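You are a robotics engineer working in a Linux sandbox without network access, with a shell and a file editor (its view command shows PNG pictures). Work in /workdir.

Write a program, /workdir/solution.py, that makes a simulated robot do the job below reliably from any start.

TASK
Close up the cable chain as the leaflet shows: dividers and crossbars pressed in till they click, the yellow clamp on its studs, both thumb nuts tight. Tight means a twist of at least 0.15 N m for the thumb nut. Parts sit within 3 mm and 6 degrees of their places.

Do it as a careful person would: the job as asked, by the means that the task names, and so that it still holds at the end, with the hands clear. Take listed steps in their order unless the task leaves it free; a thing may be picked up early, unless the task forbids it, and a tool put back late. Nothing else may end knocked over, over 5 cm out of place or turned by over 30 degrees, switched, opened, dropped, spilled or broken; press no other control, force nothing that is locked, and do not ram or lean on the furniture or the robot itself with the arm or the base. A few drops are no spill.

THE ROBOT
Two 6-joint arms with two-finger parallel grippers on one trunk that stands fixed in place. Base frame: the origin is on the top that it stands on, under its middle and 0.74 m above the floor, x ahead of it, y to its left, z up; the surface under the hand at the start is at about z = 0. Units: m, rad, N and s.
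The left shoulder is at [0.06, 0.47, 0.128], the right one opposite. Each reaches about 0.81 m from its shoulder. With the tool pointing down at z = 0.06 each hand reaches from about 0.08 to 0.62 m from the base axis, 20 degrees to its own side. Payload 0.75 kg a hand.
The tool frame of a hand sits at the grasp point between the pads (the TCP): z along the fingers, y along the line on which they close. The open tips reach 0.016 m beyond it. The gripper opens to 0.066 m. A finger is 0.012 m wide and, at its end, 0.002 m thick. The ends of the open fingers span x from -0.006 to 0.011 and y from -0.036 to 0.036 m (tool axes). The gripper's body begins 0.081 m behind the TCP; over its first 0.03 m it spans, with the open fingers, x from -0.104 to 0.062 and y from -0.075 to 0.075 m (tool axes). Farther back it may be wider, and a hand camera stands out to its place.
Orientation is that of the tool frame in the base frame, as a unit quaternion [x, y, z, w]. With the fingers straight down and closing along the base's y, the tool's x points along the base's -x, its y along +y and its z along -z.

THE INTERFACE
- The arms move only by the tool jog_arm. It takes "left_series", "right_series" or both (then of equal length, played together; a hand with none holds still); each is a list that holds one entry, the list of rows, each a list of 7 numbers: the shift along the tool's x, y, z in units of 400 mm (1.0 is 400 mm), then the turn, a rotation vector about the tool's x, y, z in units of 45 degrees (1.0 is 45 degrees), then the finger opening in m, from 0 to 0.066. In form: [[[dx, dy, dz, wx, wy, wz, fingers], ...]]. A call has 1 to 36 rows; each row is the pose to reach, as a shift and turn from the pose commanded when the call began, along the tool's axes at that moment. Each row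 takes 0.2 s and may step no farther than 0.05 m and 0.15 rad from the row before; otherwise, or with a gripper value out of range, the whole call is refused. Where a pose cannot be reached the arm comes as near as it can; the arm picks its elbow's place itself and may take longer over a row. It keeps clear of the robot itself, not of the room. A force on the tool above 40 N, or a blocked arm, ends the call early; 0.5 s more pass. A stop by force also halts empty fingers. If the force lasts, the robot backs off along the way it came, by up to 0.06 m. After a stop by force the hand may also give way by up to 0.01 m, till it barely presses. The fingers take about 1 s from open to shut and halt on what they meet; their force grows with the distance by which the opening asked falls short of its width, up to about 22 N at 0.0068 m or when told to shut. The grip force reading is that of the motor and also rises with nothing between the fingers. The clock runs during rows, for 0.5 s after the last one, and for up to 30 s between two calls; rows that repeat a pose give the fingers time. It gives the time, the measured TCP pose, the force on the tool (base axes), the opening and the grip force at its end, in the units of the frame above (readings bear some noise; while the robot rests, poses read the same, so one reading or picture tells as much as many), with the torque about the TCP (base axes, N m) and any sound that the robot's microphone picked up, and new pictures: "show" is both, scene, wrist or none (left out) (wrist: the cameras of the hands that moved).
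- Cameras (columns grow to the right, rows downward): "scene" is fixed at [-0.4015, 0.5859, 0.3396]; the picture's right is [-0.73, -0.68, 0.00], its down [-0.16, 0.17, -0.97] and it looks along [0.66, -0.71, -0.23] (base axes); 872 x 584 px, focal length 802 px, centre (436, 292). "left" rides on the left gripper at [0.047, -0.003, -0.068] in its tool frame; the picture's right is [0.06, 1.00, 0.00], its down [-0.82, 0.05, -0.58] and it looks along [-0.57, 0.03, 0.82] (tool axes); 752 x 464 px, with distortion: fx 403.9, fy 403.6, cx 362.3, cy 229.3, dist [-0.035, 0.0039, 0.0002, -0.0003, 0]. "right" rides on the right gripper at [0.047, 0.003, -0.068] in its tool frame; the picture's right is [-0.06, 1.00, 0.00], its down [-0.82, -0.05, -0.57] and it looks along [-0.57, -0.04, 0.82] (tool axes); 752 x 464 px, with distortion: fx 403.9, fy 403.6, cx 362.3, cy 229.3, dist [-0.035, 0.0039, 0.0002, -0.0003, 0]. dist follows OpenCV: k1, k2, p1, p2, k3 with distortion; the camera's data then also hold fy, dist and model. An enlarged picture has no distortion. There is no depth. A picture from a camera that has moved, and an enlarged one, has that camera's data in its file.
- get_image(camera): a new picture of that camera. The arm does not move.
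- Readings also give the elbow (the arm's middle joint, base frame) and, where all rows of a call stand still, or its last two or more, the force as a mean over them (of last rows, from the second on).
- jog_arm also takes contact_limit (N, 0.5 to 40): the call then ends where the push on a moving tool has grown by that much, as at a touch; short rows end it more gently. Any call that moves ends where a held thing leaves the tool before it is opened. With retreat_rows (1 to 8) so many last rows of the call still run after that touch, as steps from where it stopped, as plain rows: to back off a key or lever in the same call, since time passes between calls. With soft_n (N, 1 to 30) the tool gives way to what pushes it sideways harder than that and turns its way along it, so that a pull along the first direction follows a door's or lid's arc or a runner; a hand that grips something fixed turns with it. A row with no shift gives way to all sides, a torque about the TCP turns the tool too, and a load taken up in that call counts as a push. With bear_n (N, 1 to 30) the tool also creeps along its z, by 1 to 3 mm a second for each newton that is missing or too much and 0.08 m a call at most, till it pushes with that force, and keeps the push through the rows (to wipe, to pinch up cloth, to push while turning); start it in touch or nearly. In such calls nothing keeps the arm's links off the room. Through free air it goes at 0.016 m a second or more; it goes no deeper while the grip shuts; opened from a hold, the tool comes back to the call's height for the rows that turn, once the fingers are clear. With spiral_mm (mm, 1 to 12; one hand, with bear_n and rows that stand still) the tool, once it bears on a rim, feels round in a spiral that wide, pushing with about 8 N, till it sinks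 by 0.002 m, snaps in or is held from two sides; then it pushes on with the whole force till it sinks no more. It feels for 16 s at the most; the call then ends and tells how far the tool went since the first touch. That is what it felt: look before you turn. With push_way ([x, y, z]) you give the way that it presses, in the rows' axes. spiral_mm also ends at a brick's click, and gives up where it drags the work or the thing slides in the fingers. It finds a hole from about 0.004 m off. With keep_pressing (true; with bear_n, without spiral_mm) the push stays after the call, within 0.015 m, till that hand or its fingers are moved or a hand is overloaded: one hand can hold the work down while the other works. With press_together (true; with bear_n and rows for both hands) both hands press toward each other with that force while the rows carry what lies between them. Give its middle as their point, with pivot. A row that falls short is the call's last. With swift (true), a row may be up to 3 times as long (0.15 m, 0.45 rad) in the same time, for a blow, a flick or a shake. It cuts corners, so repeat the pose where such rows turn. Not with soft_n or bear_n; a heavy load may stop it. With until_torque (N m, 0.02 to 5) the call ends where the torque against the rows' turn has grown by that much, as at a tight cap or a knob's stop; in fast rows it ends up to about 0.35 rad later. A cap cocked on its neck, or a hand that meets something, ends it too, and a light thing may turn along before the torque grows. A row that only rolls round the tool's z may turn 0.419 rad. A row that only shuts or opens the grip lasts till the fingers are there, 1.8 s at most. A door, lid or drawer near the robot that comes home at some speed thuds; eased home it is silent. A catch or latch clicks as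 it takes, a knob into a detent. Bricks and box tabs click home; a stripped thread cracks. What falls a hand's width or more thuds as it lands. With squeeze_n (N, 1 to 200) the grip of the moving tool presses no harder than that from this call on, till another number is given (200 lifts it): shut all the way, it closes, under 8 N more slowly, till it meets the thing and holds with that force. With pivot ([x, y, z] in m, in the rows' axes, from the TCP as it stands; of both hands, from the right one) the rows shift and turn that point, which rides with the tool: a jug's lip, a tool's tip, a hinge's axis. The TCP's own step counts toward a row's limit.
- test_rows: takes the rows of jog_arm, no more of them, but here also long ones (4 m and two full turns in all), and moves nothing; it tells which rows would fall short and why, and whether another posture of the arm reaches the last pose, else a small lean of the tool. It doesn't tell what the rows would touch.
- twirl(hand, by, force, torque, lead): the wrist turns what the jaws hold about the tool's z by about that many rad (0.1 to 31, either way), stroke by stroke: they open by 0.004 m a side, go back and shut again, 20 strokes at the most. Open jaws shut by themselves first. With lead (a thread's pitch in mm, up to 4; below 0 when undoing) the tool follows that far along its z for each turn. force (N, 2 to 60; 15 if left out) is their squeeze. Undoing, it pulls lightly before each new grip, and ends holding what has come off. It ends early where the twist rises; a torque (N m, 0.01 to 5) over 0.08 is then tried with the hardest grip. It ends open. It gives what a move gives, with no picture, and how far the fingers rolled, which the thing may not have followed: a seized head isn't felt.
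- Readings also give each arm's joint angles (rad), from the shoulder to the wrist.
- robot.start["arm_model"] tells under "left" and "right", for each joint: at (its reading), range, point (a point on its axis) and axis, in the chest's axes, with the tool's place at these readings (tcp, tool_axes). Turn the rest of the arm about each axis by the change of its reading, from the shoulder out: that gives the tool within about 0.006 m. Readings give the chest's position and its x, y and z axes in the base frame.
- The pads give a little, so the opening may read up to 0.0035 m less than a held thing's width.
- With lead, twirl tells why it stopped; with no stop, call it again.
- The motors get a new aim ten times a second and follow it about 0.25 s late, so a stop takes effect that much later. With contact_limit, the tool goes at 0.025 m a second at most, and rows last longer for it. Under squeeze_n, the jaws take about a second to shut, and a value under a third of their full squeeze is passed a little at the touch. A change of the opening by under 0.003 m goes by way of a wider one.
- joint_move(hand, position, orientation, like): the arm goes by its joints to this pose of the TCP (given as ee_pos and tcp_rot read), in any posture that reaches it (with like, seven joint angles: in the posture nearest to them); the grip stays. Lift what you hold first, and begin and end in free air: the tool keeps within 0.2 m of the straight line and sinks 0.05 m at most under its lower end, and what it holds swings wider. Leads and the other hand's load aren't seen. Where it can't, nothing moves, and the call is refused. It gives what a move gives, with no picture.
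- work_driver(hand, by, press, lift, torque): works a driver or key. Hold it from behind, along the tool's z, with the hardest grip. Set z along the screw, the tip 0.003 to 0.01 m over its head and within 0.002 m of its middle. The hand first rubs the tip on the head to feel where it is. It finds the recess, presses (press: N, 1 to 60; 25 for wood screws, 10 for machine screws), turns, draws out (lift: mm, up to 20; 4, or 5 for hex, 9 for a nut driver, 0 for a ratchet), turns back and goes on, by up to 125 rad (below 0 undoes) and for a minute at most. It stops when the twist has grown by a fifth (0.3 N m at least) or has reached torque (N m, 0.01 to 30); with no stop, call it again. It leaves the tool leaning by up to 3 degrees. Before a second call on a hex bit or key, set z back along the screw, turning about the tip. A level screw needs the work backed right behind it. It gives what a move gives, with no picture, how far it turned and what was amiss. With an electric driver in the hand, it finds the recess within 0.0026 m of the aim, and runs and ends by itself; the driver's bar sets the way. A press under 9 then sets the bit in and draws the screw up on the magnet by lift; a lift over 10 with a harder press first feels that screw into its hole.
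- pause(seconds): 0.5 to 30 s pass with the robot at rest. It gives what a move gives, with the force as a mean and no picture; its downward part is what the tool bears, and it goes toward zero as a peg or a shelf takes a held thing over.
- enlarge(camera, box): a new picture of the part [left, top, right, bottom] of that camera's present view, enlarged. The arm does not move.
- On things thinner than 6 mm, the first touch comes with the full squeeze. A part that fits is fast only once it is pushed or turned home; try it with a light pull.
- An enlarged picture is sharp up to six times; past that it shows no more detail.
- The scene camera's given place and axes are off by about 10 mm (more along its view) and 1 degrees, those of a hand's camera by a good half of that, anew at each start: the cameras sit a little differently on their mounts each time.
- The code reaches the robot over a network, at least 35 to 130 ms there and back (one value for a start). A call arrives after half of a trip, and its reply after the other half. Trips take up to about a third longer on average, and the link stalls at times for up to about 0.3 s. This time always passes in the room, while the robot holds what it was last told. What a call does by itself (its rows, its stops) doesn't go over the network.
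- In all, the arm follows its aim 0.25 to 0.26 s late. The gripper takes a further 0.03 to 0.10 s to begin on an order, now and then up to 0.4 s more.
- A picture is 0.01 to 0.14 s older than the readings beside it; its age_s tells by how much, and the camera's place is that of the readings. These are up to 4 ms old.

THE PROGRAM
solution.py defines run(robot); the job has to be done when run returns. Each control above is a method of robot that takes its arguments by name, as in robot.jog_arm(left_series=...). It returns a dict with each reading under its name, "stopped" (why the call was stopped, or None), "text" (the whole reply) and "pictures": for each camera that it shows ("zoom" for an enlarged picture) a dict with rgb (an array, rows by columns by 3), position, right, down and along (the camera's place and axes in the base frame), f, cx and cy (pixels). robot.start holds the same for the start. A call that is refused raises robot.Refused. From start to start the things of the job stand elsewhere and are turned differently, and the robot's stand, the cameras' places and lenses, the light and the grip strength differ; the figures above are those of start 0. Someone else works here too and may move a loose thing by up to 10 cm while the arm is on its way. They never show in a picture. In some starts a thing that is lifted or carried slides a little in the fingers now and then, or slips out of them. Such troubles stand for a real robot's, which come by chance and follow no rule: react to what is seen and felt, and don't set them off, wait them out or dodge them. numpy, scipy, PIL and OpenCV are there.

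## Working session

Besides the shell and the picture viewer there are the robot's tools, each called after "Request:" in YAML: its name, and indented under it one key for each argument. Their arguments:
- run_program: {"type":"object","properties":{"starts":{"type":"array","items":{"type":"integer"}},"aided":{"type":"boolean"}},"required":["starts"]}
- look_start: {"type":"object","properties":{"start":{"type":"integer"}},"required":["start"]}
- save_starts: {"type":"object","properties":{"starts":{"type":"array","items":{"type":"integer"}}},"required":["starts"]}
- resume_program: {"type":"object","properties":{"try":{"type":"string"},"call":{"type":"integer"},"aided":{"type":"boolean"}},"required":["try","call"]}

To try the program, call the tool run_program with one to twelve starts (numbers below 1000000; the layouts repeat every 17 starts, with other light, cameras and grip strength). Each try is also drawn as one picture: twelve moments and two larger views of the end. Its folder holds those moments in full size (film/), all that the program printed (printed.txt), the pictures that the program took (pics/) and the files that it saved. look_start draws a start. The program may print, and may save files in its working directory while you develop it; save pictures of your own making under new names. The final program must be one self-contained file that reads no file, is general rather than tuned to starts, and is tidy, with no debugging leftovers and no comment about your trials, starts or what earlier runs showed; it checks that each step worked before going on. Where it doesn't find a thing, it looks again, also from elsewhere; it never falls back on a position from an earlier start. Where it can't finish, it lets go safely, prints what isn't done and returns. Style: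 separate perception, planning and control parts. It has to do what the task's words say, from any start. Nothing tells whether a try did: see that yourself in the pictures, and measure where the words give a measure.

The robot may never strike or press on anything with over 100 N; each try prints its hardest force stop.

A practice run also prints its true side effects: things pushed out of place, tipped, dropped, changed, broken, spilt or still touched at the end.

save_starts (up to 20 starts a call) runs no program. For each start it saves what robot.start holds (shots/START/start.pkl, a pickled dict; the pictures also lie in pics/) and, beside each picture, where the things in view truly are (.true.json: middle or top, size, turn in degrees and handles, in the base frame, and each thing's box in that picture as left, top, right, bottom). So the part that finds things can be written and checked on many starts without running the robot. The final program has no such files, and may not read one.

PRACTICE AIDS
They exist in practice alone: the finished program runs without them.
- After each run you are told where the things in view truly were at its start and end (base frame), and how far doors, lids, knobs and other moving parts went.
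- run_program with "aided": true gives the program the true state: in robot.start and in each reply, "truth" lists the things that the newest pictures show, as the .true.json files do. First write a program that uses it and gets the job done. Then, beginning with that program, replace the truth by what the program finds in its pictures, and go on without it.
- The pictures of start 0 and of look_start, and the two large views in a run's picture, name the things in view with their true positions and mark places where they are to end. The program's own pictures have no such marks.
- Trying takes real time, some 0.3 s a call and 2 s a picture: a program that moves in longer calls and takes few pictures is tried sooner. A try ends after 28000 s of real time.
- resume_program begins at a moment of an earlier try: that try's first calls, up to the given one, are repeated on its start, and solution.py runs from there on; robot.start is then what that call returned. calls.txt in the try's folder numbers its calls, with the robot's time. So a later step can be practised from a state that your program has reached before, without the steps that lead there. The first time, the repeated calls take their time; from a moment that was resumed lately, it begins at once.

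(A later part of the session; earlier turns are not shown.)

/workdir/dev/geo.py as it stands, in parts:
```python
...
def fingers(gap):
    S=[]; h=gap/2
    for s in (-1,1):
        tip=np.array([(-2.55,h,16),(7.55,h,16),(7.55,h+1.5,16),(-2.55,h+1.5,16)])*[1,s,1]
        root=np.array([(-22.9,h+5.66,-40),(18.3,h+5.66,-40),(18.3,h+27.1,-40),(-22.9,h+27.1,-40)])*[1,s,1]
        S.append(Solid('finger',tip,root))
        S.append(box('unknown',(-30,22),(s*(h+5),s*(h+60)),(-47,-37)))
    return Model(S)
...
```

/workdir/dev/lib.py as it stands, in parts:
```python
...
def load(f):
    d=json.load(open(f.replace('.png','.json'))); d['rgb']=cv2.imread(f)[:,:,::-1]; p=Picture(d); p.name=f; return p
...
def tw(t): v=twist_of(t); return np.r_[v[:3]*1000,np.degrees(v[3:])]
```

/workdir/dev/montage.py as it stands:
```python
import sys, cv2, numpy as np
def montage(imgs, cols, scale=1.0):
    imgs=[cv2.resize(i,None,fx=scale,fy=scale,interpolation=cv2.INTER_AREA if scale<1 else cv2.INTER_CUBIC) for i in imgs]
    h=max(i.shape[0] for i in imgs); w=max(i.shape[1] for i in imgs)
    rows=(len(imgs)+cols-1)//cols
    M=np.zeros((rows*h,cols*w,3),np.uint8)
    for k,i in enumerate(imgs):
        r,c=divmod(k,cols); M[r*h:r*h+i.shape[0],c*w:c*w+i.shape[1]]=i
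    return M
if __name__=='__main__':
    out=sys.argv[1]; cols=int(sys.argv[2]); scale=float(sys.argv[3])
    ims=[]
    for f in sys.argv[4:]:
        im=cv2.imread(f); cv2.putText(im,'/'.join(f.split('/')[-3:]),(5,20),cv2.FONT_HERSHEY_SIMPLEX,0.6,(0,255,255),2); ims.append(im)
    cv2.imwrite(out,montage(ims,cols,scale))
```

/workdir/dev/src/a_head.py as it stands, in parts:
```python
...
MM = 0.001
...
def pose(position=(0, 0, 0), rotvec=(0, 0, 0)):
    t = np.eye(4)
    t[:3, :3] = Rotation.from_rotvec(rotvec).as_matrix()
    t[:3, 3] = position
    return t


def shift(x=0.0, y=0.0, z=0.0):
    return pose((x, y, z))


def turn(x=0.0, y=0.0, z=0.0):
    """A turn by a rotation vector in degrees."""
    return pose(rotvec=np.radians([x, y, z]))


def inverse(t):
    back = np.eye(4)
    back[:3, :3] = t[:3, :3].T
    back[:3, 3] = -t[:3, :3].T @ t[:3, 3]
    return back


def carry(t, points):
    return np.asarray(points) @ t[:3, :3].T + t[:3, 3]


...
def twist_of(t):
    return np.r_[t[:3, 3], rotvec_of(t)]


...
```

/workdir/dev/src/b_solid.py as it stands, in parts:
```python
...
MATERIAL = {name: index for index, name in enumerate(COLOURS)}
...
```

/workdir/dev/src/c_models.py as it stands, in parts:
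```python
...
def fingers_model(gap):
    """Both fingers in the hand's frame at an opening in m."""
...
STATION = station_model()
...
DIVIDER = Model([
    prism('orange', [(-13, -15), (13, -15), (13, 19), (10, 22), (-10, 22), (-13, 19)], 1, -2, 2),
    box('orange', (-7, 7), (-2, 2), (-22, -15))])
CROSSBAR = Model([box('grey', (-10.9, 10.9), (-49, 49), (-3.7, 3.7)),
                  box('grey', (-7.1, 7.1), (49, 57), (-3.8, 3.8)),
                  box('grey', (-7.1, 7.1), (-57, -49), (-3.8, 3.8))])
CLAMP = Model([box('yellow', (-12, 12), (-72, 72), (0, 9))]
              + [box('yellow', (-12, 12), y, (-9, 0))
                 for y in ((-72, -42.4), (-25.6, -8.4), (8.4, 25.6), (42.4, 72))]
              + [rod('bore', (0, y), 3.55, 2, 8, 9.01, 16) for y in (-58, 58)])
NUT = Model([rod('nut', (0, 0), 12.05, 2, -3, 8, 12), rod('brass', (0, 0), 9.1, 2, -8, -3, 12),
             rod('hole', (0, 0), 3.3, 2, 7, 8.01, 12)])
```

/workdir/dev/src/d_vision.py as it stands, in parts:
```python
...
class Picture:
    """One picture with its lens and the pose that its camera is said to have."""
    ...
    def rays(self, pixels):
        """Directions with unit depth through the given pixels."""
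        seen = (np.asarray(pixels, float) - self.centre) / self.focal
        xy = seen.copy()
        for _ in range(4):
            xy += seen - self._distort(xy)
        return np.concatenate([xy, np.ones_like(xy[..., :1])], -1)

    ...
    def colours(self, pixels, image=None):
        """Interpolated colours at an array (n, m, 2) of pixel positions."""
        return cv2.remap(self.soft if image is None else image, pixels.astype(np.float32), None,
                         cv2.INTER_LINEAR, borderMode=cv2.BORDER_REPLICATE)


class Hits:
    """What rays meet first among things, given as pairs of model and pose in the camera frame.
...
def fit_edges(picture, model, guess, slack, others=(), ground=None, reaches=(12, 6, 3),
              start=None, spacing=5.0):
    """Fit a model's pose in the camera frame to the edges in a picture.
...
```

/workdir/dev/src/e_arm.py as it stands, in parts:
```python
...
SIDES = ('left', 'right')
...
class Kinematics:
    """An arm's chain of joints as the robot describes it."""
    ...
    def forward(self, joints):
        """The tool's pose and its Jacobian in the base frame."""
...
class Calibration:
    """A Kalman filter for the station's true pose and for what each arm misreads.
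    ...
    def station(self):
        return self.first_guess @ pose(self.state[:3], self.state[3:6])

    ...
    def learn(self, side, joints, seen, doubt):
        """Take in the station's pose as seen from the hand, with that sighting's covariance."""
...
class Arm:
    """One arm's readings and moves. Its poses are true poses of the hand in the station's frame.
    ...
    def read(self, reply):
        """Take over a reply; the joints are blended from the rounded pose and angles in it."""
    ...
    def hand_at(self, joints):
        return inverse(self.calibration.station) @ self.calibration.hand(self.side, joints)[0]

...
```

Request:
run_program:
  starts: [111,112,113,114,115,116,117,118]

```text
start 111: the program ran to its end; ended at 52 s after 27 calls; force stops 0; side effects: none; picture: runs/030_start111/film.png
truly, at the start (base frame, m): hose clamp middle [0.23, -0.188, 0.009], turned -16.0 degrees; hose divider middle [0.255, 0.185, 0.026], turned 0.0 degrees; hose divider middle [0.255, 0.141, 0.026], turned 0.0 degrees; hose divider middle [0.255, 0.097, 0.026], turned 0.0 degrees; hose divider middle [0.255, 0.053, 0.026], turned 0.0 degrees; hose divider middle [0.255, 0.009, 0.026], turned 0.0 degrees; hose divider middle [0.255, -0.035, 0.026], turned 0.0 degrees; crossbar middle [0.15, 0.305, 0.004], turned 15.0 degrees; crossbar middle [0.237, 0.343, 0.01], turned -4.0 degrees; crossbar middle [0.35, 0.402, 0.012], turned 1.0 degrees; crossbar middle [0.39, 0.402, 0.012], turned 1.0 degrees; crossbar middle [0.513, 0.359, 0.004], turned -13.0 degrees; thumb nut middle [0.397, -0.23, 0.008], turned -55.0 degrees; thumb nut middle [0.403, -0.348, 0.008], turned 15.0 degrees; cable chain leaflet middle [0.605, -0.028,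 0.133], turned -84.0 degrees
truly, at the end (base frame, m): hose clamp middle [0.23, -0.188, 0.009], turned -16.0 degrees; hose divider middle [0.255, 0.185, 0.026], turned 0.0 degrees; hose divider middle [0.255, 0.141, 0.026], turned 0.0 degrees; hose divider middle [0.255, 0.097, 0.026], turned 0.0 degrees; hose divider middle [0.255, 0.053, 0.026], turned 0.0 degrees; hose divider middle [0.255, 0.009, 0.026], turned 0.0 degrees; hose divider middle [0.255, -0.035, 0.026], turned 0.0 degrees; crossbar middle [0.15, 0.305, 0.004], turned 15.0 degrees; crossbar middle [0.237, 0.343, 0.01], turned -4.0 degrees; crossbar middle [0.35, 0.402, 0.012], turned 1.0 degrees; crossbar middle [0.39, 0.402, 0.012], turned 1.0 degrees; crossbar middle [0.513, 0.359, 0.004], turned -13.0 degrees; thumb nut middle [0.397, -0.23, 0.008], turned -55.0 degrees; thumb nut middle [0.403, -0.348, 0.008], turned 15.0 degrees

start 112: the program ran to its end; ended at 53 s after 27 calls; force stops 0; side effects: none; picture: runs/030_start112/film.png
truly, at the start (base frame, m): hose clamp middle [0.215, -0.337, 0.009], turned -164.0 degrees; hose divider middle [0.155, 0.035, 0.026], turned 0.0 degrees; hose divider middle [0.155, -0.009, 0.026], turned 0.0 degrees; hose divider middle [0.155, -0.053, 0.026], turned 0.0 degrees; hose divider middle [0.155, -0.097, 0.026], turned 0.0 degrees; hose divider middle [0.155, -0.141, 0.026], turned 0.0 degrees; hose divider middle [0.155, -0.185, 0.026], turned 0.0 degrees; crossbar middle [0.061, 0.249, 0.004], turned -12.0 degrees; crossbar middle [0.198, 0.258, 0.012], turned 0.0 degrees; crossbar middle [0.257, 0.254, 0.012], turned 2.0 degrees; crossbar middle [0.301, 0.256, 0.012], turned -4.0 degrees; crossbar middle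 [0.48, 0.222, 0.004], turned -4.0 degrees; thumb nut middle [0.38, -0.091, 0.008], turned -8.0 degrees; thumb nut middle [0.335, -0.385, 0.008], turned -176.0 degrees; cable chain leaflet middle [0.541, -0.068, 0.133], turned -91.0 degrees
truly, at the end (base frame, m): hose clamp middle [0.215, -0.337, 0.009], turned -164.0 degrees; hose divider middle [0.155, 0.035, 0.026], turned 0.0 degrees; hose divider middle [0.155, -0.009, 0.026], turned 0.0 degrees; hose divider middle [0.155, -0.053, 0.026], turned 0.0 degrees; hose divider middle [0.155, -0.097, 0.026], turned 0.0 degrees; hose divider middle [0.155, -0.141, 0.026], turned 0.0 degrees; hose divider middle [0.155, -0.185, 0.026], turned 0.0 degrees; crossbar middle [0.061, 0.249, 0.004], turned -12.0 degrees; crossbar middle [0.198, 0.258, 0.012], turned 0.0 degrees; crossbar middle [0.257, 0.254, 0.012], turned 2.0 degrees; crossbar middle [0.301, 0.256, 0.012], turned -4.0 degrees; crossbar middle [0.48, 0.222, 0.004], turned -4.0 degrees; thumb nut middle [0.38, -0.091, 0.008], turned -8.0 degrees; thumb nut middle [0.335, -0.385, 0.008], turned -176.0 degrees; cable chain leaflet middle [0.541, -0.068, 0.133], turned -91.0 degrees

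start 113: the program ran to its end; ended at 51 s after 27 calls; force stops 0; side effects: none; picture: runs/030_start113/film.png
truly, at the start (base frame, m): hose clamp middle [0.483, -0.406, 0.009], turned 159.0 degrees; hose divider middle [0.255, 0.085, 0.026], turned 0.0 degrees; hose divider middle [0.255, 0.041, 0.026], turned 0.0 degrees; hose divider middle [0.255, -0.003, 0.026], turned 0.0 degrees; hose divider middle [0.255, -0.047, 0.026], turned 0.0 degrees; hose divider middle [0.255, -0.091, 0.026], turned 0.0 degrees; hose divider middle [0.255, -0.135, 0.026], turned 0.0 degrees; crossbar middle [0.298, 0.308, 0.012], turned 0.0 degrees; crossbar middle [0.36, 0.308, 0.012], turned 1.0 degrees; crossbar middle [0.402, 0.308, 0.012], turned -1.0 degrees; crossbar middle [0.55, 0.314, 0.004], turned 7.0 degrees; thumb nut middle [0.331, -0.325, 0.008], turned -158.0 degrees; thumb nut middle [0.33, -0.406, 0.008], turned 131.0 degrees; cable chain leaflet middle [0.635, -0.051, 0.133], turned -88.0 degrees
truly, at the end (base frame, m): hose clamp middle [0.483, -0.406, 0.009], turned 159.0 degrees; hose divider middle [0.255, 0.085, 0.026], turned 0.0 degrees; hose divider middle [0.255, 0.041, 0.026], turned 0.0 degrees; hose divider middle [0.255, -0.003, 0.026], turned 0.0 degrees; hose divider middle [0.255, -0.047, 0.026], turned 0.0 degrees; hose divider middle [0.255, -0.091, 0.026], turned 0.0 degrees; hose divider middle [0.255, -0.135, 0.026], turned 0.0 degrees; crossbar middle [0.152, 0.291, 0.004], turned -37.0 degrees; crossbar middle [0.298, 0.308, 0.012], turned 0.0 degrees; crossbar middle [0.36, 0.308, 0.012], turned 1.0 degrees; crossbar middle [0.402, 0.308, 0.012], turned -1.0 degrees; crossbar middle [0.55, 0.314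, 0.004], turned 7.0 degrees; thumb nut middle [0.331, -0.325, 0.008], turned -158.0 degrees; thumb nut middle [0.33, -0.406, 0.008], turned 131.0 degrees

start 114: the program ran to its end; ended at 52 s after 27 calls; force stops 0; side effects: none; picture: runs/030_start114/film.png
truly, at the start (base frame, m): hose clamp middle [0.219, -0.393, 0.009], turned 39.0 degrees; hose divider middle [0.155, 0.135, 0.026], turned 0.0 degrees; hose divider middle [0.155, 0.091, 0.026], turned 0.0 degrees; hose divider middle [0.155, 0.047, 0.026], turned 0.0 degrees; hose divider middle [0.155, 0.003, 0.026], turned 0.0 degrees; hose divider middle [0.155, -0.041, 0.026], turned 0.0 degrees; hose divider middle [0.155, -0.085, 0.026], turned 0.0 degrees; crossbar middle [0.042, 0.255, 0.004], turned 2.0 degrees; crossbar middle [0.183, 0.353, 0.012], turned -2.0 degrees; crossbar middle [0.25, 0.355, 0.012], turned 0.0 degrees; crossbar middle [0.302, 0.358, 0.012], turned -1.0 degrees; crossbar middle [0.474, 0.324, 0.004], turned -11.0 degrees; thumb nut middle [0.44, -0.408, 0.008], turned -75.0 degrees; thumb nut middle [0.071, -0.046, 0.008], turned 128.0 degrees; cable chain leaflet middle [0.507, -0.11, 0.133], turned -95.0 degrees
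truly, at the end (base frame, m): hose clamp middle [0.219, -0.393, 0.009], turned 39.0 degrees; hose divider middle [0.155, 0.135, 0.026], turned 0.0 degrees; hose divider middle [0.155, 0.091, 0.026], turned 0.0 degrees; hose divider middle [0.155, 0.047, 0.026], turned 0.0 degrees; hose divider middle [0.155, 0.003, 0.026], turned 0.0 degrees; hose divider middle [0.155, -0.041, 0.026], turned 0.0 degrees; hose divider middle [0.155, -0.085, 0.026], turned 0.0 degrees; crossbar middle [0.042, 0.255, 0.004], turned 2.0 degrees; crossbar middle [0.183, 0.353, 0.012], turned -2.0 degrees; crossbar middle [0.25, 0.355, 0.012], turned 0.0 degrees; crossbar middle [0.302, 0.358, 0.012], turned -1.0 degrees; crossbar middle [0.474, 0.324, 0.004], turned -11.0 degrees; thumb nut middle [0.44, -0.408, 0.008], turned -75.0 degrees; thumb nut middle [0.071, -0.046, 0.008], turned 128.0 degrees; cable chain leaflet middle [0.507, -0.11, 0.133], turned -95.0 degrees

start 115: the program ran to its end; ended at 53 s after 27 calls; force stops 0; side effects: none; picture: runs/030_start115/film.png
truly, at the start (base frame, m): hose clamp middle [0.354, -0.321, 0.009], turned -51.0 degrees; hose divider middle [0.205, 0.135, 0.026], turned 0.0 degrees; hose divider middle [0.205, 0.091, 0.026], turned 0.0 degrees; hose divider middle [0.205, 0.047, 0.026], turned 0.0 degrees; hose divider middle [0.205, 0.003, 0.026], turned 0.0 degrees; hose divider middle [0.205, -0.041, 0.026], turned 0.0 degrees; hose divider middle [0.205, -0.085, 0.026], turned 0.0 degrees; crossbar middle [0.175, 0.278, 0.008], turned 22.0 degrees; crossbar middle [0.248, 0.358, 0.012], turned 0.0 degrees; crossbar middle [0.286, 0.354, 0.012], turned 0.0 degrees; crossbar middle [0.352, 0.358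, 0.012], turned -1.0 degrees; crossbar middle [0.53, 0.219, 0.004], turned -4.0 degrees; thumb nut middle [0.261, -0.256, 0.008], turned 166.0 degrees; cable chain leaflet middle [0.59, -0.071, 0.133], turned -89.0 degrees
truly, at the end (base frame, m): hose clamp middle [0.354, -0.321, 0.009], turned -51.0 degrees; hose divider middle [0.205, 0.135, 0.026], turned 0.0 degrees; hose divider middle [0.205, 0.091, 0.026], turned 0.0 degrees; hose divider middle [0.205, 0.047, 0.026], turned 0.0 degrees; hose divider middle [0.205, 0.003, 0.026], turned 0.0 degrees; hose divider middle [0.205, -0.041, 0.026], turned 0.0 degrees; hose divider middle [0.205, -0.085, 0.026], turned 0.0 degrees; crossbar middle [0.175, 0.278, 0.008], turned 22.0 degrees; crossbar middle [0.248, 0.358, 0.012], turned 0.0 degrees; crossbar middle [0.286, 0.354, 0.012], turned 0.0 degrees; crossbar middle [0.352, 0.358, 0.012], turned -1.0 degrees; crossbar middle [0.53, 0.219, 0.004], turned -4.0 degrees; thumb nut middle [0.261, -0.256, 0.008], turned 166.0 degrees; thumb nut middle [0.072, -0.087, 0.008], turned 166.0 degrees

start 116: the program ran to its end; ended at 51 s after 27 calls; force stops 0; side effects: none; picture: runs/030_start116/film.png
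truly, at the start (base frame, m): hose clamp middle [0.135, -0.265, 0.009], turned -175.0 degrees; hose divider middle [0.255, 0.035, 0.026], turned 0.0 degrees; hose divider middle [0.255, -0.009, 0.026], turned 0.0 degrees; hose divider middle [0.255, -0.053, 0.026], turned 0.0 degrees; hose divider middle [0.255, -0.097, 0.026], turned 0.0 degrees; hose divider middle [0.255, -0.141, 0.026], turned 0.0 degrees; hose divider middle [0.255, -0.185, 0.026], turned 0.0 degrees; crossbar middle [0.218, 0.173, 0.004], turned 27.0 degrees; crossbar middle [0.298, 0.258, 0.012], turned 0.0 degrees; crossbar middle [0.35, 0.252, 0.012], turned 1.0 degrees; crossbar middle [0.402, 0.258, 0.012], turned -1.0 degrees; crossbar middle [0.539, 0.203, 0.004], turned 14.0 degrees; thumb nut middle [0.374, -0.464, 0.008], turned 135.0 degrees; thumb nut middle [0.178, -0.124, 0.008], turned 106.0 degrees; cable chain leaflet middle [0.634, -0.1, 0.133], turned -84.0 degrees
truly, at the end (base frame, m): hose clamp middle [0.135, -0.265, 0.009], turned -175.0 degrees; hose divider middle [0.255, 0.035, 0.026], turned 0.0 degrees; hose divider middle [0.255, -0.009, 0.026], turned 0.0 degrees; hose divider middle [0.255, -0.053, 0.026], turned 0.0 degrees; hose divider middle [0.255, -0.097, 0.026], turned 0.0 degrees; hose divider middle [0.255, -0.141, 0.026], turned 0.0 degrees; hose divider middle [0.255, -0.185, 0.026], turned 0.0 degrees; crossbar middle [0.218, 0.173, 0.004], turned 27.0 degrees; crossbar middle [0.298, 0.258, 0.012], turned 0.0 degrees; crossbar middle [0.35, 0.252, 0.012], turned 1.0 degrees; crossbar middle [0.402, 0.258, 0.012], turned -1.0 degrees; crossbar middle [0.539, 0.203, 0.004], turned 14.0 degrees; thumb nut middle [0.374, -0.464, 0.008], turned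 135.0 degrees; thumb nut middle [0.178, -0.124, 0.008], turned 106.0 degrees

start 117: the program ran to its end; ended at 52 s after 27 calls; force stops 0; side effects: none; picture: runs/030_start117/film.png
truly, at the start (base frame, m): hose clamp middle [0.21, -0.258, 0.009], turned -75.0 degrees; hose divider middle [0.255, 0.135, 0.026], turned 0.0 degrees; hose divider middle [0.255, 0.091, 0.026], turned 0.0 degrees; hose divider middle [0.255, 0.047, 0.026], turned 0.0 degrees; hose divider middle [0.255, 0.003, 0.026], turned 0.0 degrees; hose divider middle [0.255, -0.041, 0.026], turned 0.0 degrees; hose divider middle [0.255, -0.085, 0.026], turned 0.0 degrees; crossbar middle [0.244, 0.281, 0.009], turned 10.0 degrees; crossbar middle [0.298, 0.358, 0.012], turned 0.0 degrees; crossbar middle [0.35, 0.352, 0.012], turned 1.0 degrees; crossbar middle [0.402, 0.358, 0.012], turned -1.0 degrees; crossbar middle [0.576, 0.316, 0.004], turned -12.0 degrees; thumb nut middle [0.319, -0.004, 0.008], turned 50.0 degrees; thumb nut middle [0.456, -0.356, 0.008], turned 102.0 degrees; cable chain leaflet middle [0.62, 0.016, 0.133], turned -91.0 degrees
truly, at the end (base frame, m): hose clamp middle [0.21, -0.258, 0.009], turned -75.0 degrees; hose divider middle [0.255, 0.135, 0.026], turned 0.0 degrees; hose divider middle [0.255, 0.091, 0.026], turned 0.0 degrees; hose divider middle [0.255, 0.047, 0.026], turned 0.0 degrees; hose divider middle [0.255, 0.003, 0.026], turned 0.0 degrees; hose divider middle [0.255, -0.041, 0.026], turned 0.0 degrees; hose divider middle [0.255, -0.085, 0.026], turned 0.0 degrees; crossbar middle [0.244, 0.281, 0.009], turned 10.0 degrees; crossbar middle [0.298, 0.358, 0.012], turned 0.0 degrees; crossbar middle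 [0.35, 0.352, 0.012], turned 1.0 degrees; crossbar middle [0.402, 0.358, 0.012], turned -1.0 degrees; crossbar middle [0.576, 0.316, 0.004], turned -12.0 degrees; thumb nut middle [0.319, -0.004, 0.008], turned 50.0 degrees; thumb nut middle [0.456, -0.356, 0.008], turned 102.0 degrees

start 118: the program ran to its end; ended at 51 s after 27 calls; force stops 0; side effects: none; picture: runs/030_start118/film.png
truly, at the start (base frame, m): hose clamp middle [0.446, -0.299, 0.009], turned -160.0 degrees; hose divider middle [0.155, 0.185, 0.026], turned 0.0 degrees; hose divider middle [0.155, 0.141, 0.026], turned 0.0 degrees; hose divider middle [0.155, 0.097, 0.026], turned 0.0 degrees; hose divider middle [0.155, 0.053, 0.026], turned 0.0 degrees; hose divider middle [0.155, 0.009, 0.026], turned 0.0 degrees; hose divider middle [0.155, -0.035, 0.026], turned 0.0 degrees; crossbar middle [0.072, 0.318, 0.004], turned 24.0 degrees; crossbar middle [0.198, 0.408, 0.012], turned 0.0 degrees; crossbar middle [0.242, 0.403, 0.012], turned 1.0 degrees; crossbar middle [0.302, 0.408, 0.012], turned -1.0 degrees; crossbar middle [0.423, 0.367, 0.004], turned -13.0 degrees; thumb nut middle [0.37, -0.235, 0.008], turned 99.0 degrees; thumb nut middle [0.394, -0.027, 0.008], turned -125.0 degrees; cable chain leaflet middle [0.55, 0.009, 0.133], turned -89.0 degrees
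truly, at the end (base frame, m): hose clamp middle [0.446, -0.299, 0.009], turned -160.0 degrees; hose divider middle [0.155, 0.185, 0.026], turned 0.0 degrees; hose divider middle [0.155, 0.141, 0.026], turned 0.0 degrees; hose divider middle [0.155, 0.097, 0.026], turned 0.0 degrees; hose divider middle [0.155, 0.053, 0.026], turned 0.0 degrees; hose divider middle [0.155, 0.009, 0.026], turned 0.0 degrees; hose divider middle [0.155, -0.035, 0.026], turned 0.0 degrees; crossbar middle [0.072, 0.318, 0.004], turned 24.0 degrees; crossbar middle [0.198, 0.408, 0.012], turned 0.0 degrees; crossbar middle [0.242, 0.403, 0.012], turned 1.0 degrees; crossbar middle [0.302, 0.408, 0.012], turned -1.0 degrees; crossbar middle [0.423, 0.367, 0.004], turned -13.0 degrees; thumb nut middle [0.37, -0.235, 0.008], turned 99.0 degrees; thumb nut middle [0.394, -0.027, 0.008], turned -125.0 degrees
```

View /workdir/pics/m1.png

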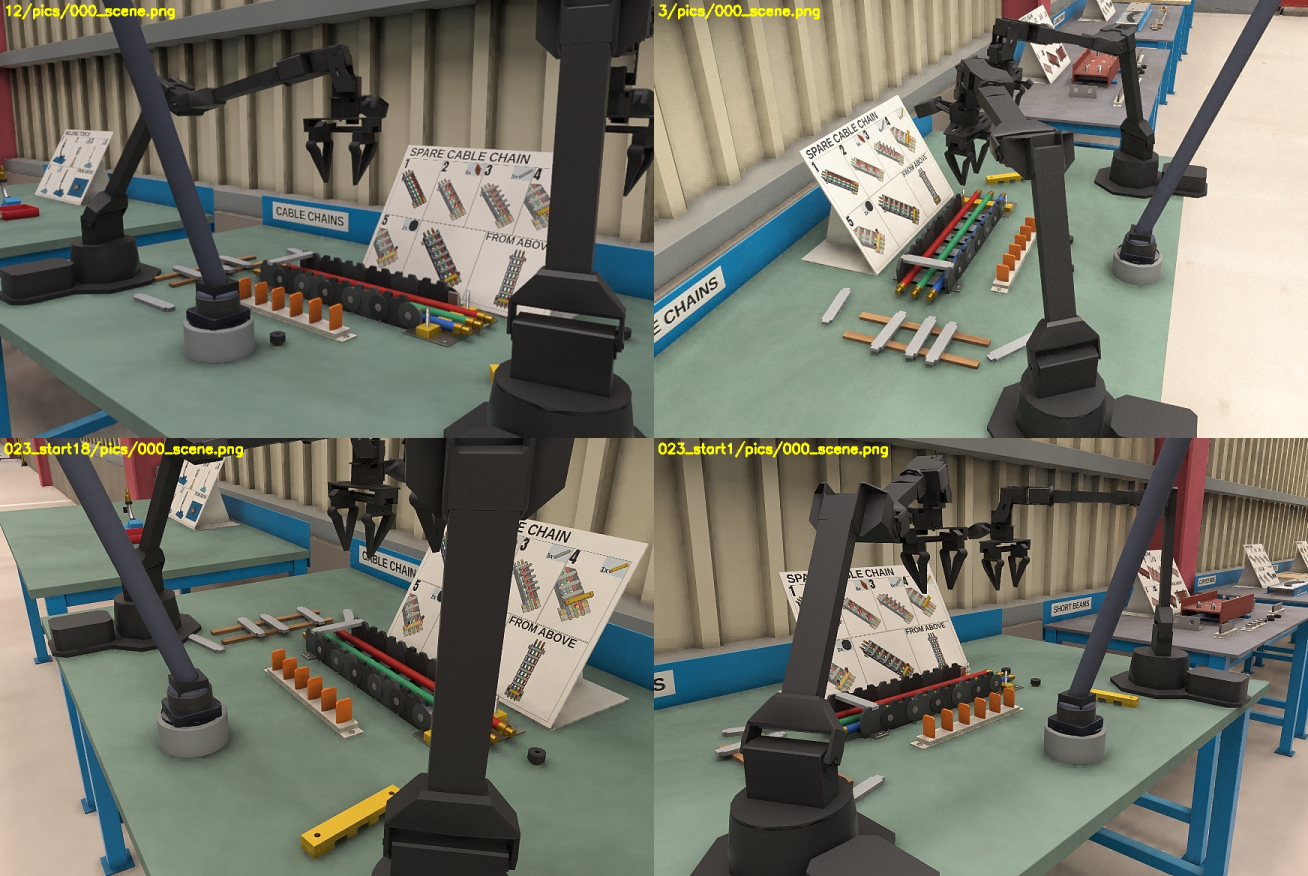

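```bash
cd /workdir; python3 dev/montage.py pics/m1.png 3 0.6 $(ls runs/029_start102/pics/*.png | tail -12); cp runs/029_start102/calls.txt /tmp/c.txt; head -5 /tmp/c.txt | cut -c1-200
```

```text
1 1.8 s jog_arm
2 5.8 s jog_arm
3 5.8 s get_image
4 8.8 s jog_arm
5 8.8 s get_image
```

View /workdir/pics/m1.png

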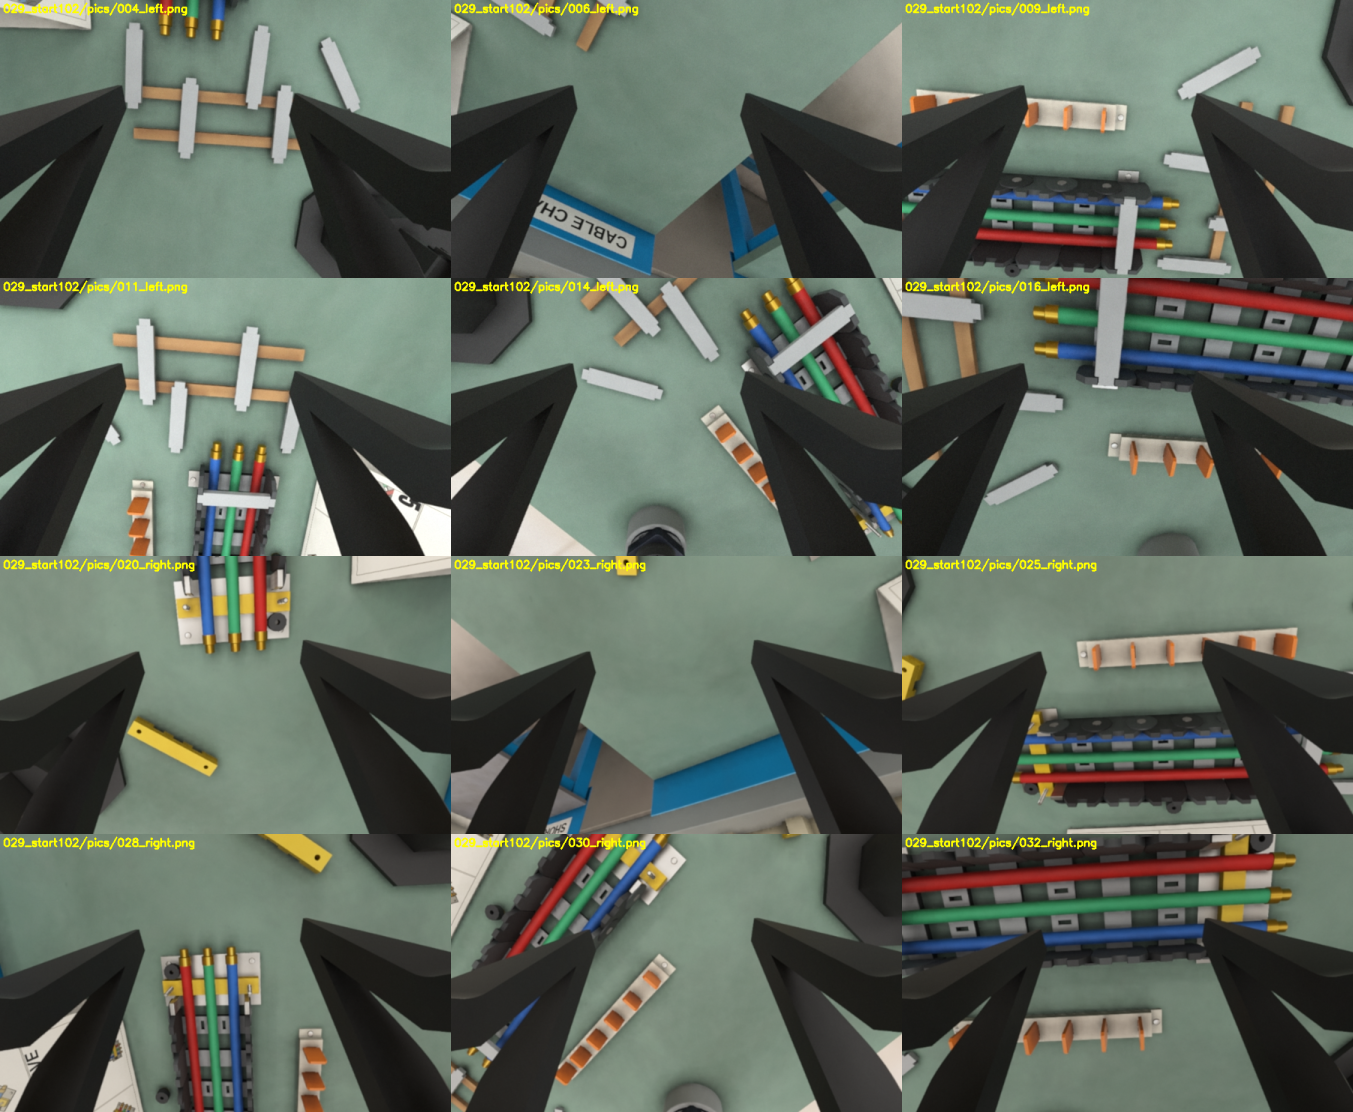

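```bash
cd /workdir/dev; cat > src/f_find.py <<'E'


# ======================================================================================
# Perception: the hand cameras, and finding the station and the loose parts
# ======================================================================================

class Eye:
    """A hand's camera. `mount` is the hand's pose in the camera frame."""

    def __init__(self, arm):
        self.arm = arm
        stated = Picture(arm.robot.start['pictures'][arm.side]).stated
        self.mount = inverse(stated) @ arm.kinematics.forward(arm.joints)[0]

    def shoot(self):
        side = self.arm.side
        return View(self, Picture(self.arm.robot.get_image(camera=side)['pictures'][side]))

    def find_mount(self, views):
        """Measure the mount by the outline of the fingers. Tells whether they were recognised."""
        slack = [8 * MM] * 3 + [0.006] * 3
        backdrop = self.mount @ shift(z=0.2) @ turn(x=180)

        def fit(view, start, reaches):
            return fit_edges(view.picture, fingers_model(view.gap), self.mount, slack,
                             ground=backdrop, reaches=reaches, start=start, spacing=3)

        offsets = np.vstack([np.zeros(3), np.eye(3), -np.eye(3)]) * 7 * MM
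        rough = max((fit(view, shift(*offset) @ self.mount, (30, 12, 5, 3))
                     for view in views[:2] for offset in offsets), key=lambda f: f.count)
        fits = sorted((fit(view, rough.placed, (5, 3)) for view in views), key=lambda f: -f.count)
        self.mount = self.mount @ pose(*np.split(np.median(
            [twist_of(inverse(self.mount) @ f.placed) for f in fits[:3]], axis=0), 2))
        return fits[0].support > 0.5


class View:
    """A hand camera's picture. Its poses are in the station's frame as that is known by now."""

    def __init__(self, eye, picture):
        self.eye, self.picture = eye, picture
        self.joints, self.gap = eye.arm.joints, eye.arm.gap

    @property
    def hand(self):
        return self.eye.arm.hand_at(self.joints)

    @property
    def ground(self):
        """The station's pose in the camera frame."""
        return self.eye.mount @ inverse(self.hand)

    def things(self, others):
        """The fingers and other things as the camera has them before it."""
        ground = self.ground
        return ([(fingers_model(self.gap), self.eye.mount)]
                + [(model, ground @ placed) for model, placed in others])
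E
cat > sv.py <<'E'
from lib import *
class FakeRobot: pass
def survey(run):
    """views of a survey run, with a fresh calibration"""
    L=pickle.load(open(run+'/log.pkl','rb')); V=pickle.load(open(run+'/views.pkl','rb'))
    n=int(run.split('start')[-1]); st=pickle.load(open(f'/workdir/shots/{n%17}/start.pkl','rb'))
    R=FakeRobot(); R.start=st
    cal=Calibration({h:Kinematics(st['arm_model'][h],st['chest position']) for h in SIDES})
    arms={h:Arm(R,h,cal) for h in SIDES}; eyes={h:Eye(arms[h]) for h in SIDES}
    files=sorted(glob.glob(run+'/pics/*.png'))[3:]; views=[]
    for f,v in zip(files,V):
        a=arms[v['side']]; a.joints,a.gap=v['joints'],v['gap']; views.append(View(eyes[v['side']],load(f)))
    truth=json.load(open(f'/workdir/shots/{n%17}/pics/000_left.true.json'))['things']
    return cal,arms,eyes,views,truth
RUNS=sorted(glob.glob('/workdir/runs/029_*')+glob.glob('/workdir/runs/030_*'))
E
cat > t14.py <<'E'
from sv import *
for run in RUNS[::3]:
    cal,arms,eyes,views,truth=survey(run)
    for h in SIDES:
        t=time.time(); m0=eyes[h].mount; vs=[v for v in views if v.eye is eyes[h]]
        ok=eyes[h].find_mount([vs[1],vs[0]]+vs[2:]); print(run[-3:],h,ok,tw(inverse(m0)@eyes[h].mount),round(time.time()-t,1))
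        for v in vs:
            f=fit_edges(v.picture,fingers_model(v.gap),m0,[.008]*3+[.006]*3,ground=m0@shift(z=.2)@turn(x=180),reaches=(5,3),start=eyes[h].mount,spacing=3)
            print('    ',tw(inverse(eyes[h].mount)@f.placed),round(f.support,2),f.count)
E
python3 t14.py
```

```text
102 left True [ 0.86 -3.54  2.56  0.84  0.27 -0.37] 0.8
     [-0.    0.    0.02 -0.01  0.    0.01] 0.88 322
     [-0.01 -0.01 -0.   -0.   -0.01 -0.01] 0.89 323
     [ 0.01 -0.01 -0.03 -0.02  0.01 -0.02] 0.81 294
     [ 0.01 -0.   -0.05  0.02  0.    0.  ] 1.0 365
     [ 0.02 -0.03 -0.04 -0.05  0.05 -0.05] 0.77 281
     [ 0.03 -0.02 -0.02 -0.03  0.08 -0.05] 0.81 293
102 right True [ 0.79  2.31  7.12 -0.84 -0.44 -1.09] 0.8
     [-0.    0.01  0.    0.04  0.02  0.02] 0.99 353
     [-0.01 -0.    0.    0.   -0.    0.  ] 0.91 324
     [-0.01  0.   -0.02  0.03 -0.02  0.02] 0.77 274
     [ 0.01 -0.   -0.06 -0.03 -0.01 -0.01] 0.99 351
     [0.01 0.03 0.03 0.03 0.03 0.05] 0.78 276
     [0.15 0.49 1.1  0.4  0.   1.04] 0.6 211
105 left True [ 0.32 -8.37  2.24  0.13 -0.41 -0.14] 0.8
     [0.   0.   0.01 0.01 0.01 0.01] 0.96 340
     [-0.   -0.    0.01  0.01 -0.01  0.  ] 0.83 294
     [ 0.   -0.01 -0.01 -0.02 -0.01 -0.02] 0.88 310
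     [-0.   -0.02 -0.    0.    0.   -0.02] 0.94 332
     [ 0.   -0.   -0.   -0.01  0.   -0.01] 0.77 274
     [-0.    0.   -0.   -0.   -0.01  0.  ] 0.96 340
105 right True [ 0.64 -1.86 -0.53 -0.42  0.5   0.43] 0.8
     [-0.   -0.    0.01  0.01  0.    0.  ] 0.92 337
     [-0.   -0.01  0.02 -0.    0.01  0.  ] 0.91 334
     [ 0.01 -0.01 -0.02 -0.    0.   -0.  ] 0.9 330
     [ 0.01 -0.   -0.   -0.02 -0.   -0.  ] 1.0 366
     [ 0.   -0.   -0.02  0.    0.03 -0.02] 0.85 311
     [ 0.    0.   -0.   -0.    0.    0.01] 0.98 360
108 left True [ 7.42 -1.11 -1.3   0.03 -0.28  0.46] 0.8
     [ 0.    0.01  0.   -0.   -0.01  0.01] 0.92 342
     [ 0.    0.    0.   -0.01 -0.01  0.  ] 0.9 332
     [-0.   -0.    0.01 -0.03 -0.01 -0.01] 0.91 339
     [ 0. -0. -0.  0.  0. -0.] 0.99 368
     [ 0.   -0.   -0.   -0.01 -0.    0.  ] 0.89 329
     [ 0.   -0.   -0.   -0.01  0.   -0.01] 0.97 359
108 right True [-3.84 -4.03  0.06  0.36  0.   -0.39] 0.8
     [ 0.   -0.01  0.   -0.   -0.   -0.01] 0.89 319
     [-0.01  0.    0.02  0.01 -0.    0.  ] 0.88 317
     [0.   0.   0.01 0.01 0.01 0.01] 0.89 322
     [ 0.   -0.   -0.   -0.01 -0.   -0.  ] 0.99 358
     [-0.    0.01 -0.01  0.01  0.01  0.01] 0.88 316
     [-0. -0.  0.  0. -0.  0.] 0.96 345
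111 left True [ 4.89 -0.32 -0.96  0.41 -0.46  0.36] 0.8
     [ 0.    0.    0.05 -0.04  0.04 -0.01] 0.99 365
     [-0.01  0.    0.03 -0.01 -0.02  0.  ] 0.85 313
     [-0.   -0.01  0.01 -0.03 -0.01 -0.01] 0.89 330
     [-0.   -0.   -0.    0.02 -0.01 -0.  ] 0.95 352
     [ 0.01 -0.   -0.   -0.04  0.03 -0.02] 0.79 292
     [ 0.    0.01 -0.    0.   -0.    0.  ] 0.97 358
111 right True [ 4.44 -1.62  5.06 -0.44  0.39 -0.17] 0.8
     [-0.01  0.    0.02  0.01  0.   -0.  ] 0.98 351
     [-0.01 -0.    0.01  0.01 -0.01  0.  ] 0.9 323
     [ 0.   -0.01 -0.02  0.01 -0.    0.  ] 0.93 331
     [ 0.01 -0.   -0.01 -0.01 -0.01 -0.  ] 1.0 358
     [ 0.01  0.01 -0.    0.02  0.05  0.02] 0.66 236
     [-0.  0. -0.  0. -0.  0.] 0.99 356
114 left True [ 2.71  1.24 -2.87  0.45 -0.18 -0.26] 0.8
     [ 0.    0.01  0.    0.01 -0.01  0.01] 0.89 325
     [-0.    0.    0.01 -0.01  0.   -0.  ] 0.91 333
     [-0.    0.    0.02 -0.02  0.01 -0.01] 0.85 312
     [ 0.   -0.   -0.    0.    0.02  0.  ] 0.93 340
     [ 0.01 -0.02  0.03 -0.02  0.05 -0.03] 0.79 291
     [-0.    0.01  0.02 -0.01  0.01  0.01] 0.7 256
114 right True [ 1.82  0.57  3.06 -0.08 -0.19 -0.14] 0.8
     [ 0.   -0.   -0.02 -0.02 -0.03 -0.  ] 0.88 322
     [-0.    0.    0.02 -0.   -0.   -0.  ] 0.9 325
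     [-0.   -0.    0.02  0.01 -0.02  0.  ] 0.85 308
     [ 0.01  0.   -0.    0.01  0.01  0.01] 0.91 333
     [0.01 0.02 0.04 0.03 0.03 0.03] 0.8 292
     [ 0.01 -0.01 -0.02 -0.02  0.03 -0.04] 0.72 262
117 left True [3.14 0.67 0.71 0.37 0.32 0.35] 0.8
     [-0.   -0.    0.01 -0.01  0.    0.  ] 0.97 353
     [ 0.   -0.    0.01 -0.01 -0.   -0.01] 0.85 309
     [ 0.   -0.01 -0.01 -0.01 -0.01 -0.01] 0.92 335
     [-0.   -0.01 -0.    0.01 -0.   -0.  ] 1.0 366
     [ 0.   -0.01 -0.   -0.    0.   -0.01] 0.74 271
     [ 0.  0.  0.  0. -0.  0.] 0.95 348
117 right True [ 3.97  1.65 -3.07 -0.27 -0.82 -0.15] 0.8
     [-0.   -0.01 -0.01 -0.03 -0.03 -0.02] 0.87 318
     [-0.01 -0.    0.01 -0.   -0.01 -0.  ] 0.89 325
     [-0.  0.  0. -0. -0. -0.] 0.89 325
     [-0.   -0.    0.   -0.   -0.01 -0.  ] 1.0 367
     [ 0.    0.01 -0.    0.02 -0.    0.01] 0.87 318
     [ 0.    0.01 -0.   -0.    0.01  0.  ] 0.97 352
```

```bash
cd /workdir/dev; python3 - <<'E'
s=open('src/f_find.py').read()
a=s.index('        slack = [8 * MM] * 3'); b=s.index('class View:')
s=s[:a]+'''        offsets = np.vstack([np.zeros(3), np.eye(3), -np.eye(3)]) * 7 * MM
        best = max((fit_edges(view.picture, fingers_model(view.gap), self.mount,
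                              [8 * MM] * 3 + [0.006] * 3, reaches=(30, 12, 5, 3), spacing=3,
                              ground=self.mount @ shift(z=0.2) @ turn(x=180),
                              start=shift(*offset) @ self.mount)
                    for view in views for offset in offsets), key=lambda fit: fit.count)
        if best.support > 0.5:
            self.mount = best.placed
        return best.support > 0.5


'''+s[b:]
open('src/f_find.py','w').write(s)
E
cat > t15.py <<'E'
from sv import *
out={}
CH=np.array([[1,0,-1],[-.5,1,-.5],[1/3,1/3,1/3]])
for run in RUNS:
    cal,arms,eyes,views,truth=survey(run)
    d=np.array([t['centre'] for t in truth if 'divider' in t['name']]); cal.first_guess=shift(d[0,0]+.15,d[:,1].mean())
    for h in SIDES: eyes[h].find_mount([v for v in views if v.eye is eyes[h]][:4:3])
    for k in (2,8,3,9,4,10,5,11):
        v=views[k]; g=v.ground
        best=max((fit_edges(v.picture,STATION,g,[.03]*3+[.1]*3,others=v.things([]),reaches=(30,16,8,4,3),start=turn(*dd)@g) for dd in ([(0,0,0),(4,0,0),(-4,0,0),(0,4,0),(0,-4,0),(0,0,4),(0,0,-4)] if k in (2,8) else [(0,0,0)])),key=lambda f:f.count)
        if best.support>0.5: cal.learn(v.eye.arm.side,v.joints,inverse(v.eye.mount)@best.placed,best.doubt*4)
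        print('%.2f/%d'%(best.support,best.count),end=' ')
    print(run[-3:],tw(cal.station@inverse(cal.first_guess)))
    for k,v in enumerate(views):
        S=inverse(cal.first_guess)
        th=[(STATION,np.eye(4))]+[({'hose clamp':CLAMP,'hose divider':DIVIDER,'crossbar':CROSSBAR,'thumb nut':NUT}[t['name']],S@shift(*t['centre'])@turn(z=t['yaw'])) for t in truth if 'leaf' not in t['name']]
        u,w=np.meshgrid(np.arange(2,752,4),np.arange(2,464,4)); px=np.stack([u,w],-1)
        H=Hits(v.picture.rays(px.reshape(-1,2)),v.things(th),v.ground)
        c=np.log(v.picture.colours(px).reshape(-1,3)+12)@CH.T
        P=carry(cal.station@inverse(v.ground),v.picture.rays(px.reshape(-1,2))*H.depth[:,None])
        tb=(H.material==0)&(P[:,0]>0.05)&(P[:,0]<.6)&(abs(P[:,1])<.55)
        t0=np.median(c[tb],0); out.setdefault('T',[]).append(t0); out.setdefault('tspread',[]).append(np.percentile(np.abs(c[tb]-t0),60,axis=0))
        for m in ('grey','nut','yellow','orange','red','green','blue','brass','rack','steel','plate','floor'):
            sel=cv2.erode(((H.material==MATERIAL[m])&(H.upward>0.6 if m!='orange' else True)).reshape(u.shape).astype(np.uint8),np.ones((2,2))).ravel()>0
            if sel.sum()>8: out.setdefault(m,[]).append(np.median(c[sel],0)-t0)
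for m,a in out.items():
    print('%-8s'%m,len(a),*np.percentile(a,[2,15,50,85,98],axis=0))
E
time python3 t15.py
```

```text
0.84/692 0.81/809 0.77/355 0.79/563 0.78/518 0.78/603 0.84/1007 0.83/1424 102 [ 6.2  -2.25 -0.37 -0.   -0.12  0.27]
0.82/763 0.81/773 0.78/492 0.83/457 0.78/652 0.80/563 0.83/1310 0.86/1267 103 [ 4.72 -0.79 -0.23  0.05 -0.04 -0.09]
0.84/731 0.84/968 0.79/365 0.82/551 0.74/342 0.77/643 0.82/892 0.86/1130 104 [-0.   -0.04  0.13  0.1  -0.02 -0.8 ]
0.75/724 0.75/550 0.74/372 0.77/447 0.78/537 0.75/414 0.83/731 0.82/632 105 [ 1.54  1.65 -1.14  0.04 -0.16 -0.53]
0.89/895 0.82/764 0.75/456 0.80/400 0.83/499 0.79/513 0.86/1066 0.85/1171 106 [ 2.98 -1.39 -0.32 -0.04  0.05 -0.03]
0.78/593 0.79/635 0.82/340 0.81/558 0.80/405 0.88/513 0.86/587 0.86/825 107 [ 0.91  1.42 -0.65 -0.18  0.01  0.1 ]
0.81/724 0.77/540 0.80/481 0.83/449 0.87/459 0.81/496 0.81/560 0.85/745 108 [ 2.59  0.31 -0.73 -0.05 -0.16 -0.2 ]
0.84/674 0.84/970 0.79/325 0.82/621 0.85/505 0.82/519 0.82/1066 0.86/1091 109 [ 1.32  2.59 -0.16  0.02 -0.03 -0.38]
0.77/981 0.67/381 0.71/608 0.74/233 0.79/420 0.67/218 0.79/926 0.81/462 110 [ 7.02  0.56 -0.24 -0.   -0.04 -0.02]
0.75/750 0.77/483 0.74/534 0.79/336 0.83/528 0.70/321 0.77/812 0.87/548 111 [-0.6   1.67 -1.14  0.02 -0.16 -0.82]
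0.81/637 0.84/949 0.81/283 0.82/806 0.73/191 0.74/572 0.79/660 0.85/1514 112 [ 5.07  1.77  0.49  0.03 -0.08 -0.15]
0.82/685 0.77/764 0.80/310 0.81/575 0.83/406 0.84/416 0.85/667 0.84/726 113 [-2.78  2.3  -1.25 -0.15 -0.01  0.  ]
0.85/872 0.82/772 0.75/425 0.81/462 0.71/438 0.72/447 0.80/1078 0.86/1031 114 [ 5.13  0.38  0.36 -0.04  0.03 -0.17]
0.83/831 0.86/856 0.77/457 0.82/470 0.84/582 0.83/591 0.81/1314 0.89/1174 115 [ 2.79  2.14  0.07  0.03  0.05 -0.48]
0.76/453 0.81/777 0.79/308 0.81/563 0.77/379 0.80/487 0.75/442 0.81/903 116 [ 5.71  1.22 -0.8   0.05 -0.15 -0.69]
0.80/680 0.82/624 0.75/418 0.83/445 0.83/517 0.80/445 0.82/657 0.89/724 117 [-4.88  0.76 -1.26 -0.11 -0.43  0.18]
0.84/884 0.87/680 0.75/558 0.81/322 0.77/456 0.82/333 0.80/1251 0.81/818 118 [ 2.09 -1.91  0.04 -0.11 -0.07  0.21]
T        204 [-0.13  0.09  4.78] [-0.07  0.11  4.87] [-0.02  0.12  5.02] [0.03 0.13 5.12] [0.08 0.15 5.23]
tspread  204 [0.01 0.   0.03] [0.01 0.01 0.04] [0.01 0.01 0.07] [0.01 0.01 0.1 ] [0.01 0.01 0.12]
grey     106 [ 0.03 -0.12  0.2 ] [ 0.03 -0.12  0.27] [ 0.04 -0.11  0.32] [ 0.04 -0.11  0.36] [ 0.05 -0.1   0.4 ]
red      154 [ 1.06 -0.66 -0.68] [ 1.1  -0.64 -0.6 ] [ 1.15 -0.62 -0.51] [ 1.23 -0.59 -0.45] [ 1.27 -0.56 -0.35]
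green    165 [-0.39  0.37 -0.33] [-0.37  0.39 -0.26] [-0.35  0.41 -0.2 ] [-0.33  0.43 -0.14] [-0.3   0.44 -0.09]
blue     160 [-0.97 -0.15 -0.45] [-0.94 -0.14 -0.41] [-0.91 -0.13 -0.33] [-0.87 -0.12 -0.25] [-0.68 -0.1  -0.15]
brass    162 [ 0.58  0.06 -0.53] [ 0.85  0.14 -0.42] [ 1.07  0.21 -0.21] [ 1.2   0.24 -0.04] [1.26 0.26 0.09]
orange   140 [ 0.61 -0.15 -0.56] [ 0.76 -0.14 -0.49] [ 1.02 -0.12 -0.36] [ 1.18 -0.09 -0.22] [ 1.32 -0.04 -0.06]
rack     145 [ 0.09 -0.11  0.17] [ 0.14 -0.11  0.23] [ 0.16 -0.1   0.28] [ 0.17 -0.09  0.33] [ 0.18 -0.09  0.44]
steel    162 [ 0.01 -0.12 -0.58] [ 0.06 -0.12 -0.22] [ 0.09 -0.11  0.25] [ 0.13 -0.1   0.41] [ 0.17 -0.09  0.56]
plate    144 [-0.   -0.12 -0.65] [ 0.01 -0.12 -0.54] [ 0.03 -0.11 -0.45] [ 0.04 -0.1  -0.34] [ 0.05 -0.1  -0.21]
floor    150 [ 0.02 -0.13 -0.64] [ 0.03 -0.12 -0.35] [ 0.03 -0.11 -0.13] [ 0.04 -0.11  0.02] [ 0.05 -0.1   0.09]
nut      92 [ 0.02 -0.13 -0.69] [ 0.03 -0.12 -0.59] [ 0.04 -0.11 -0.47] [ 0.05 -0.11 -0.37] [ 0.05 -0.1  -0.2 ]
yellow   100 [ 0.53  0.12 -0.1 ] [ 0.71  0.17 -0.02] [1.07 0.24 0.09] [1.19 0.3  0.19] [1.33 0.35 0.28]
real	1m49.071s
user	1m57.015s
sys	0m1.058s
```

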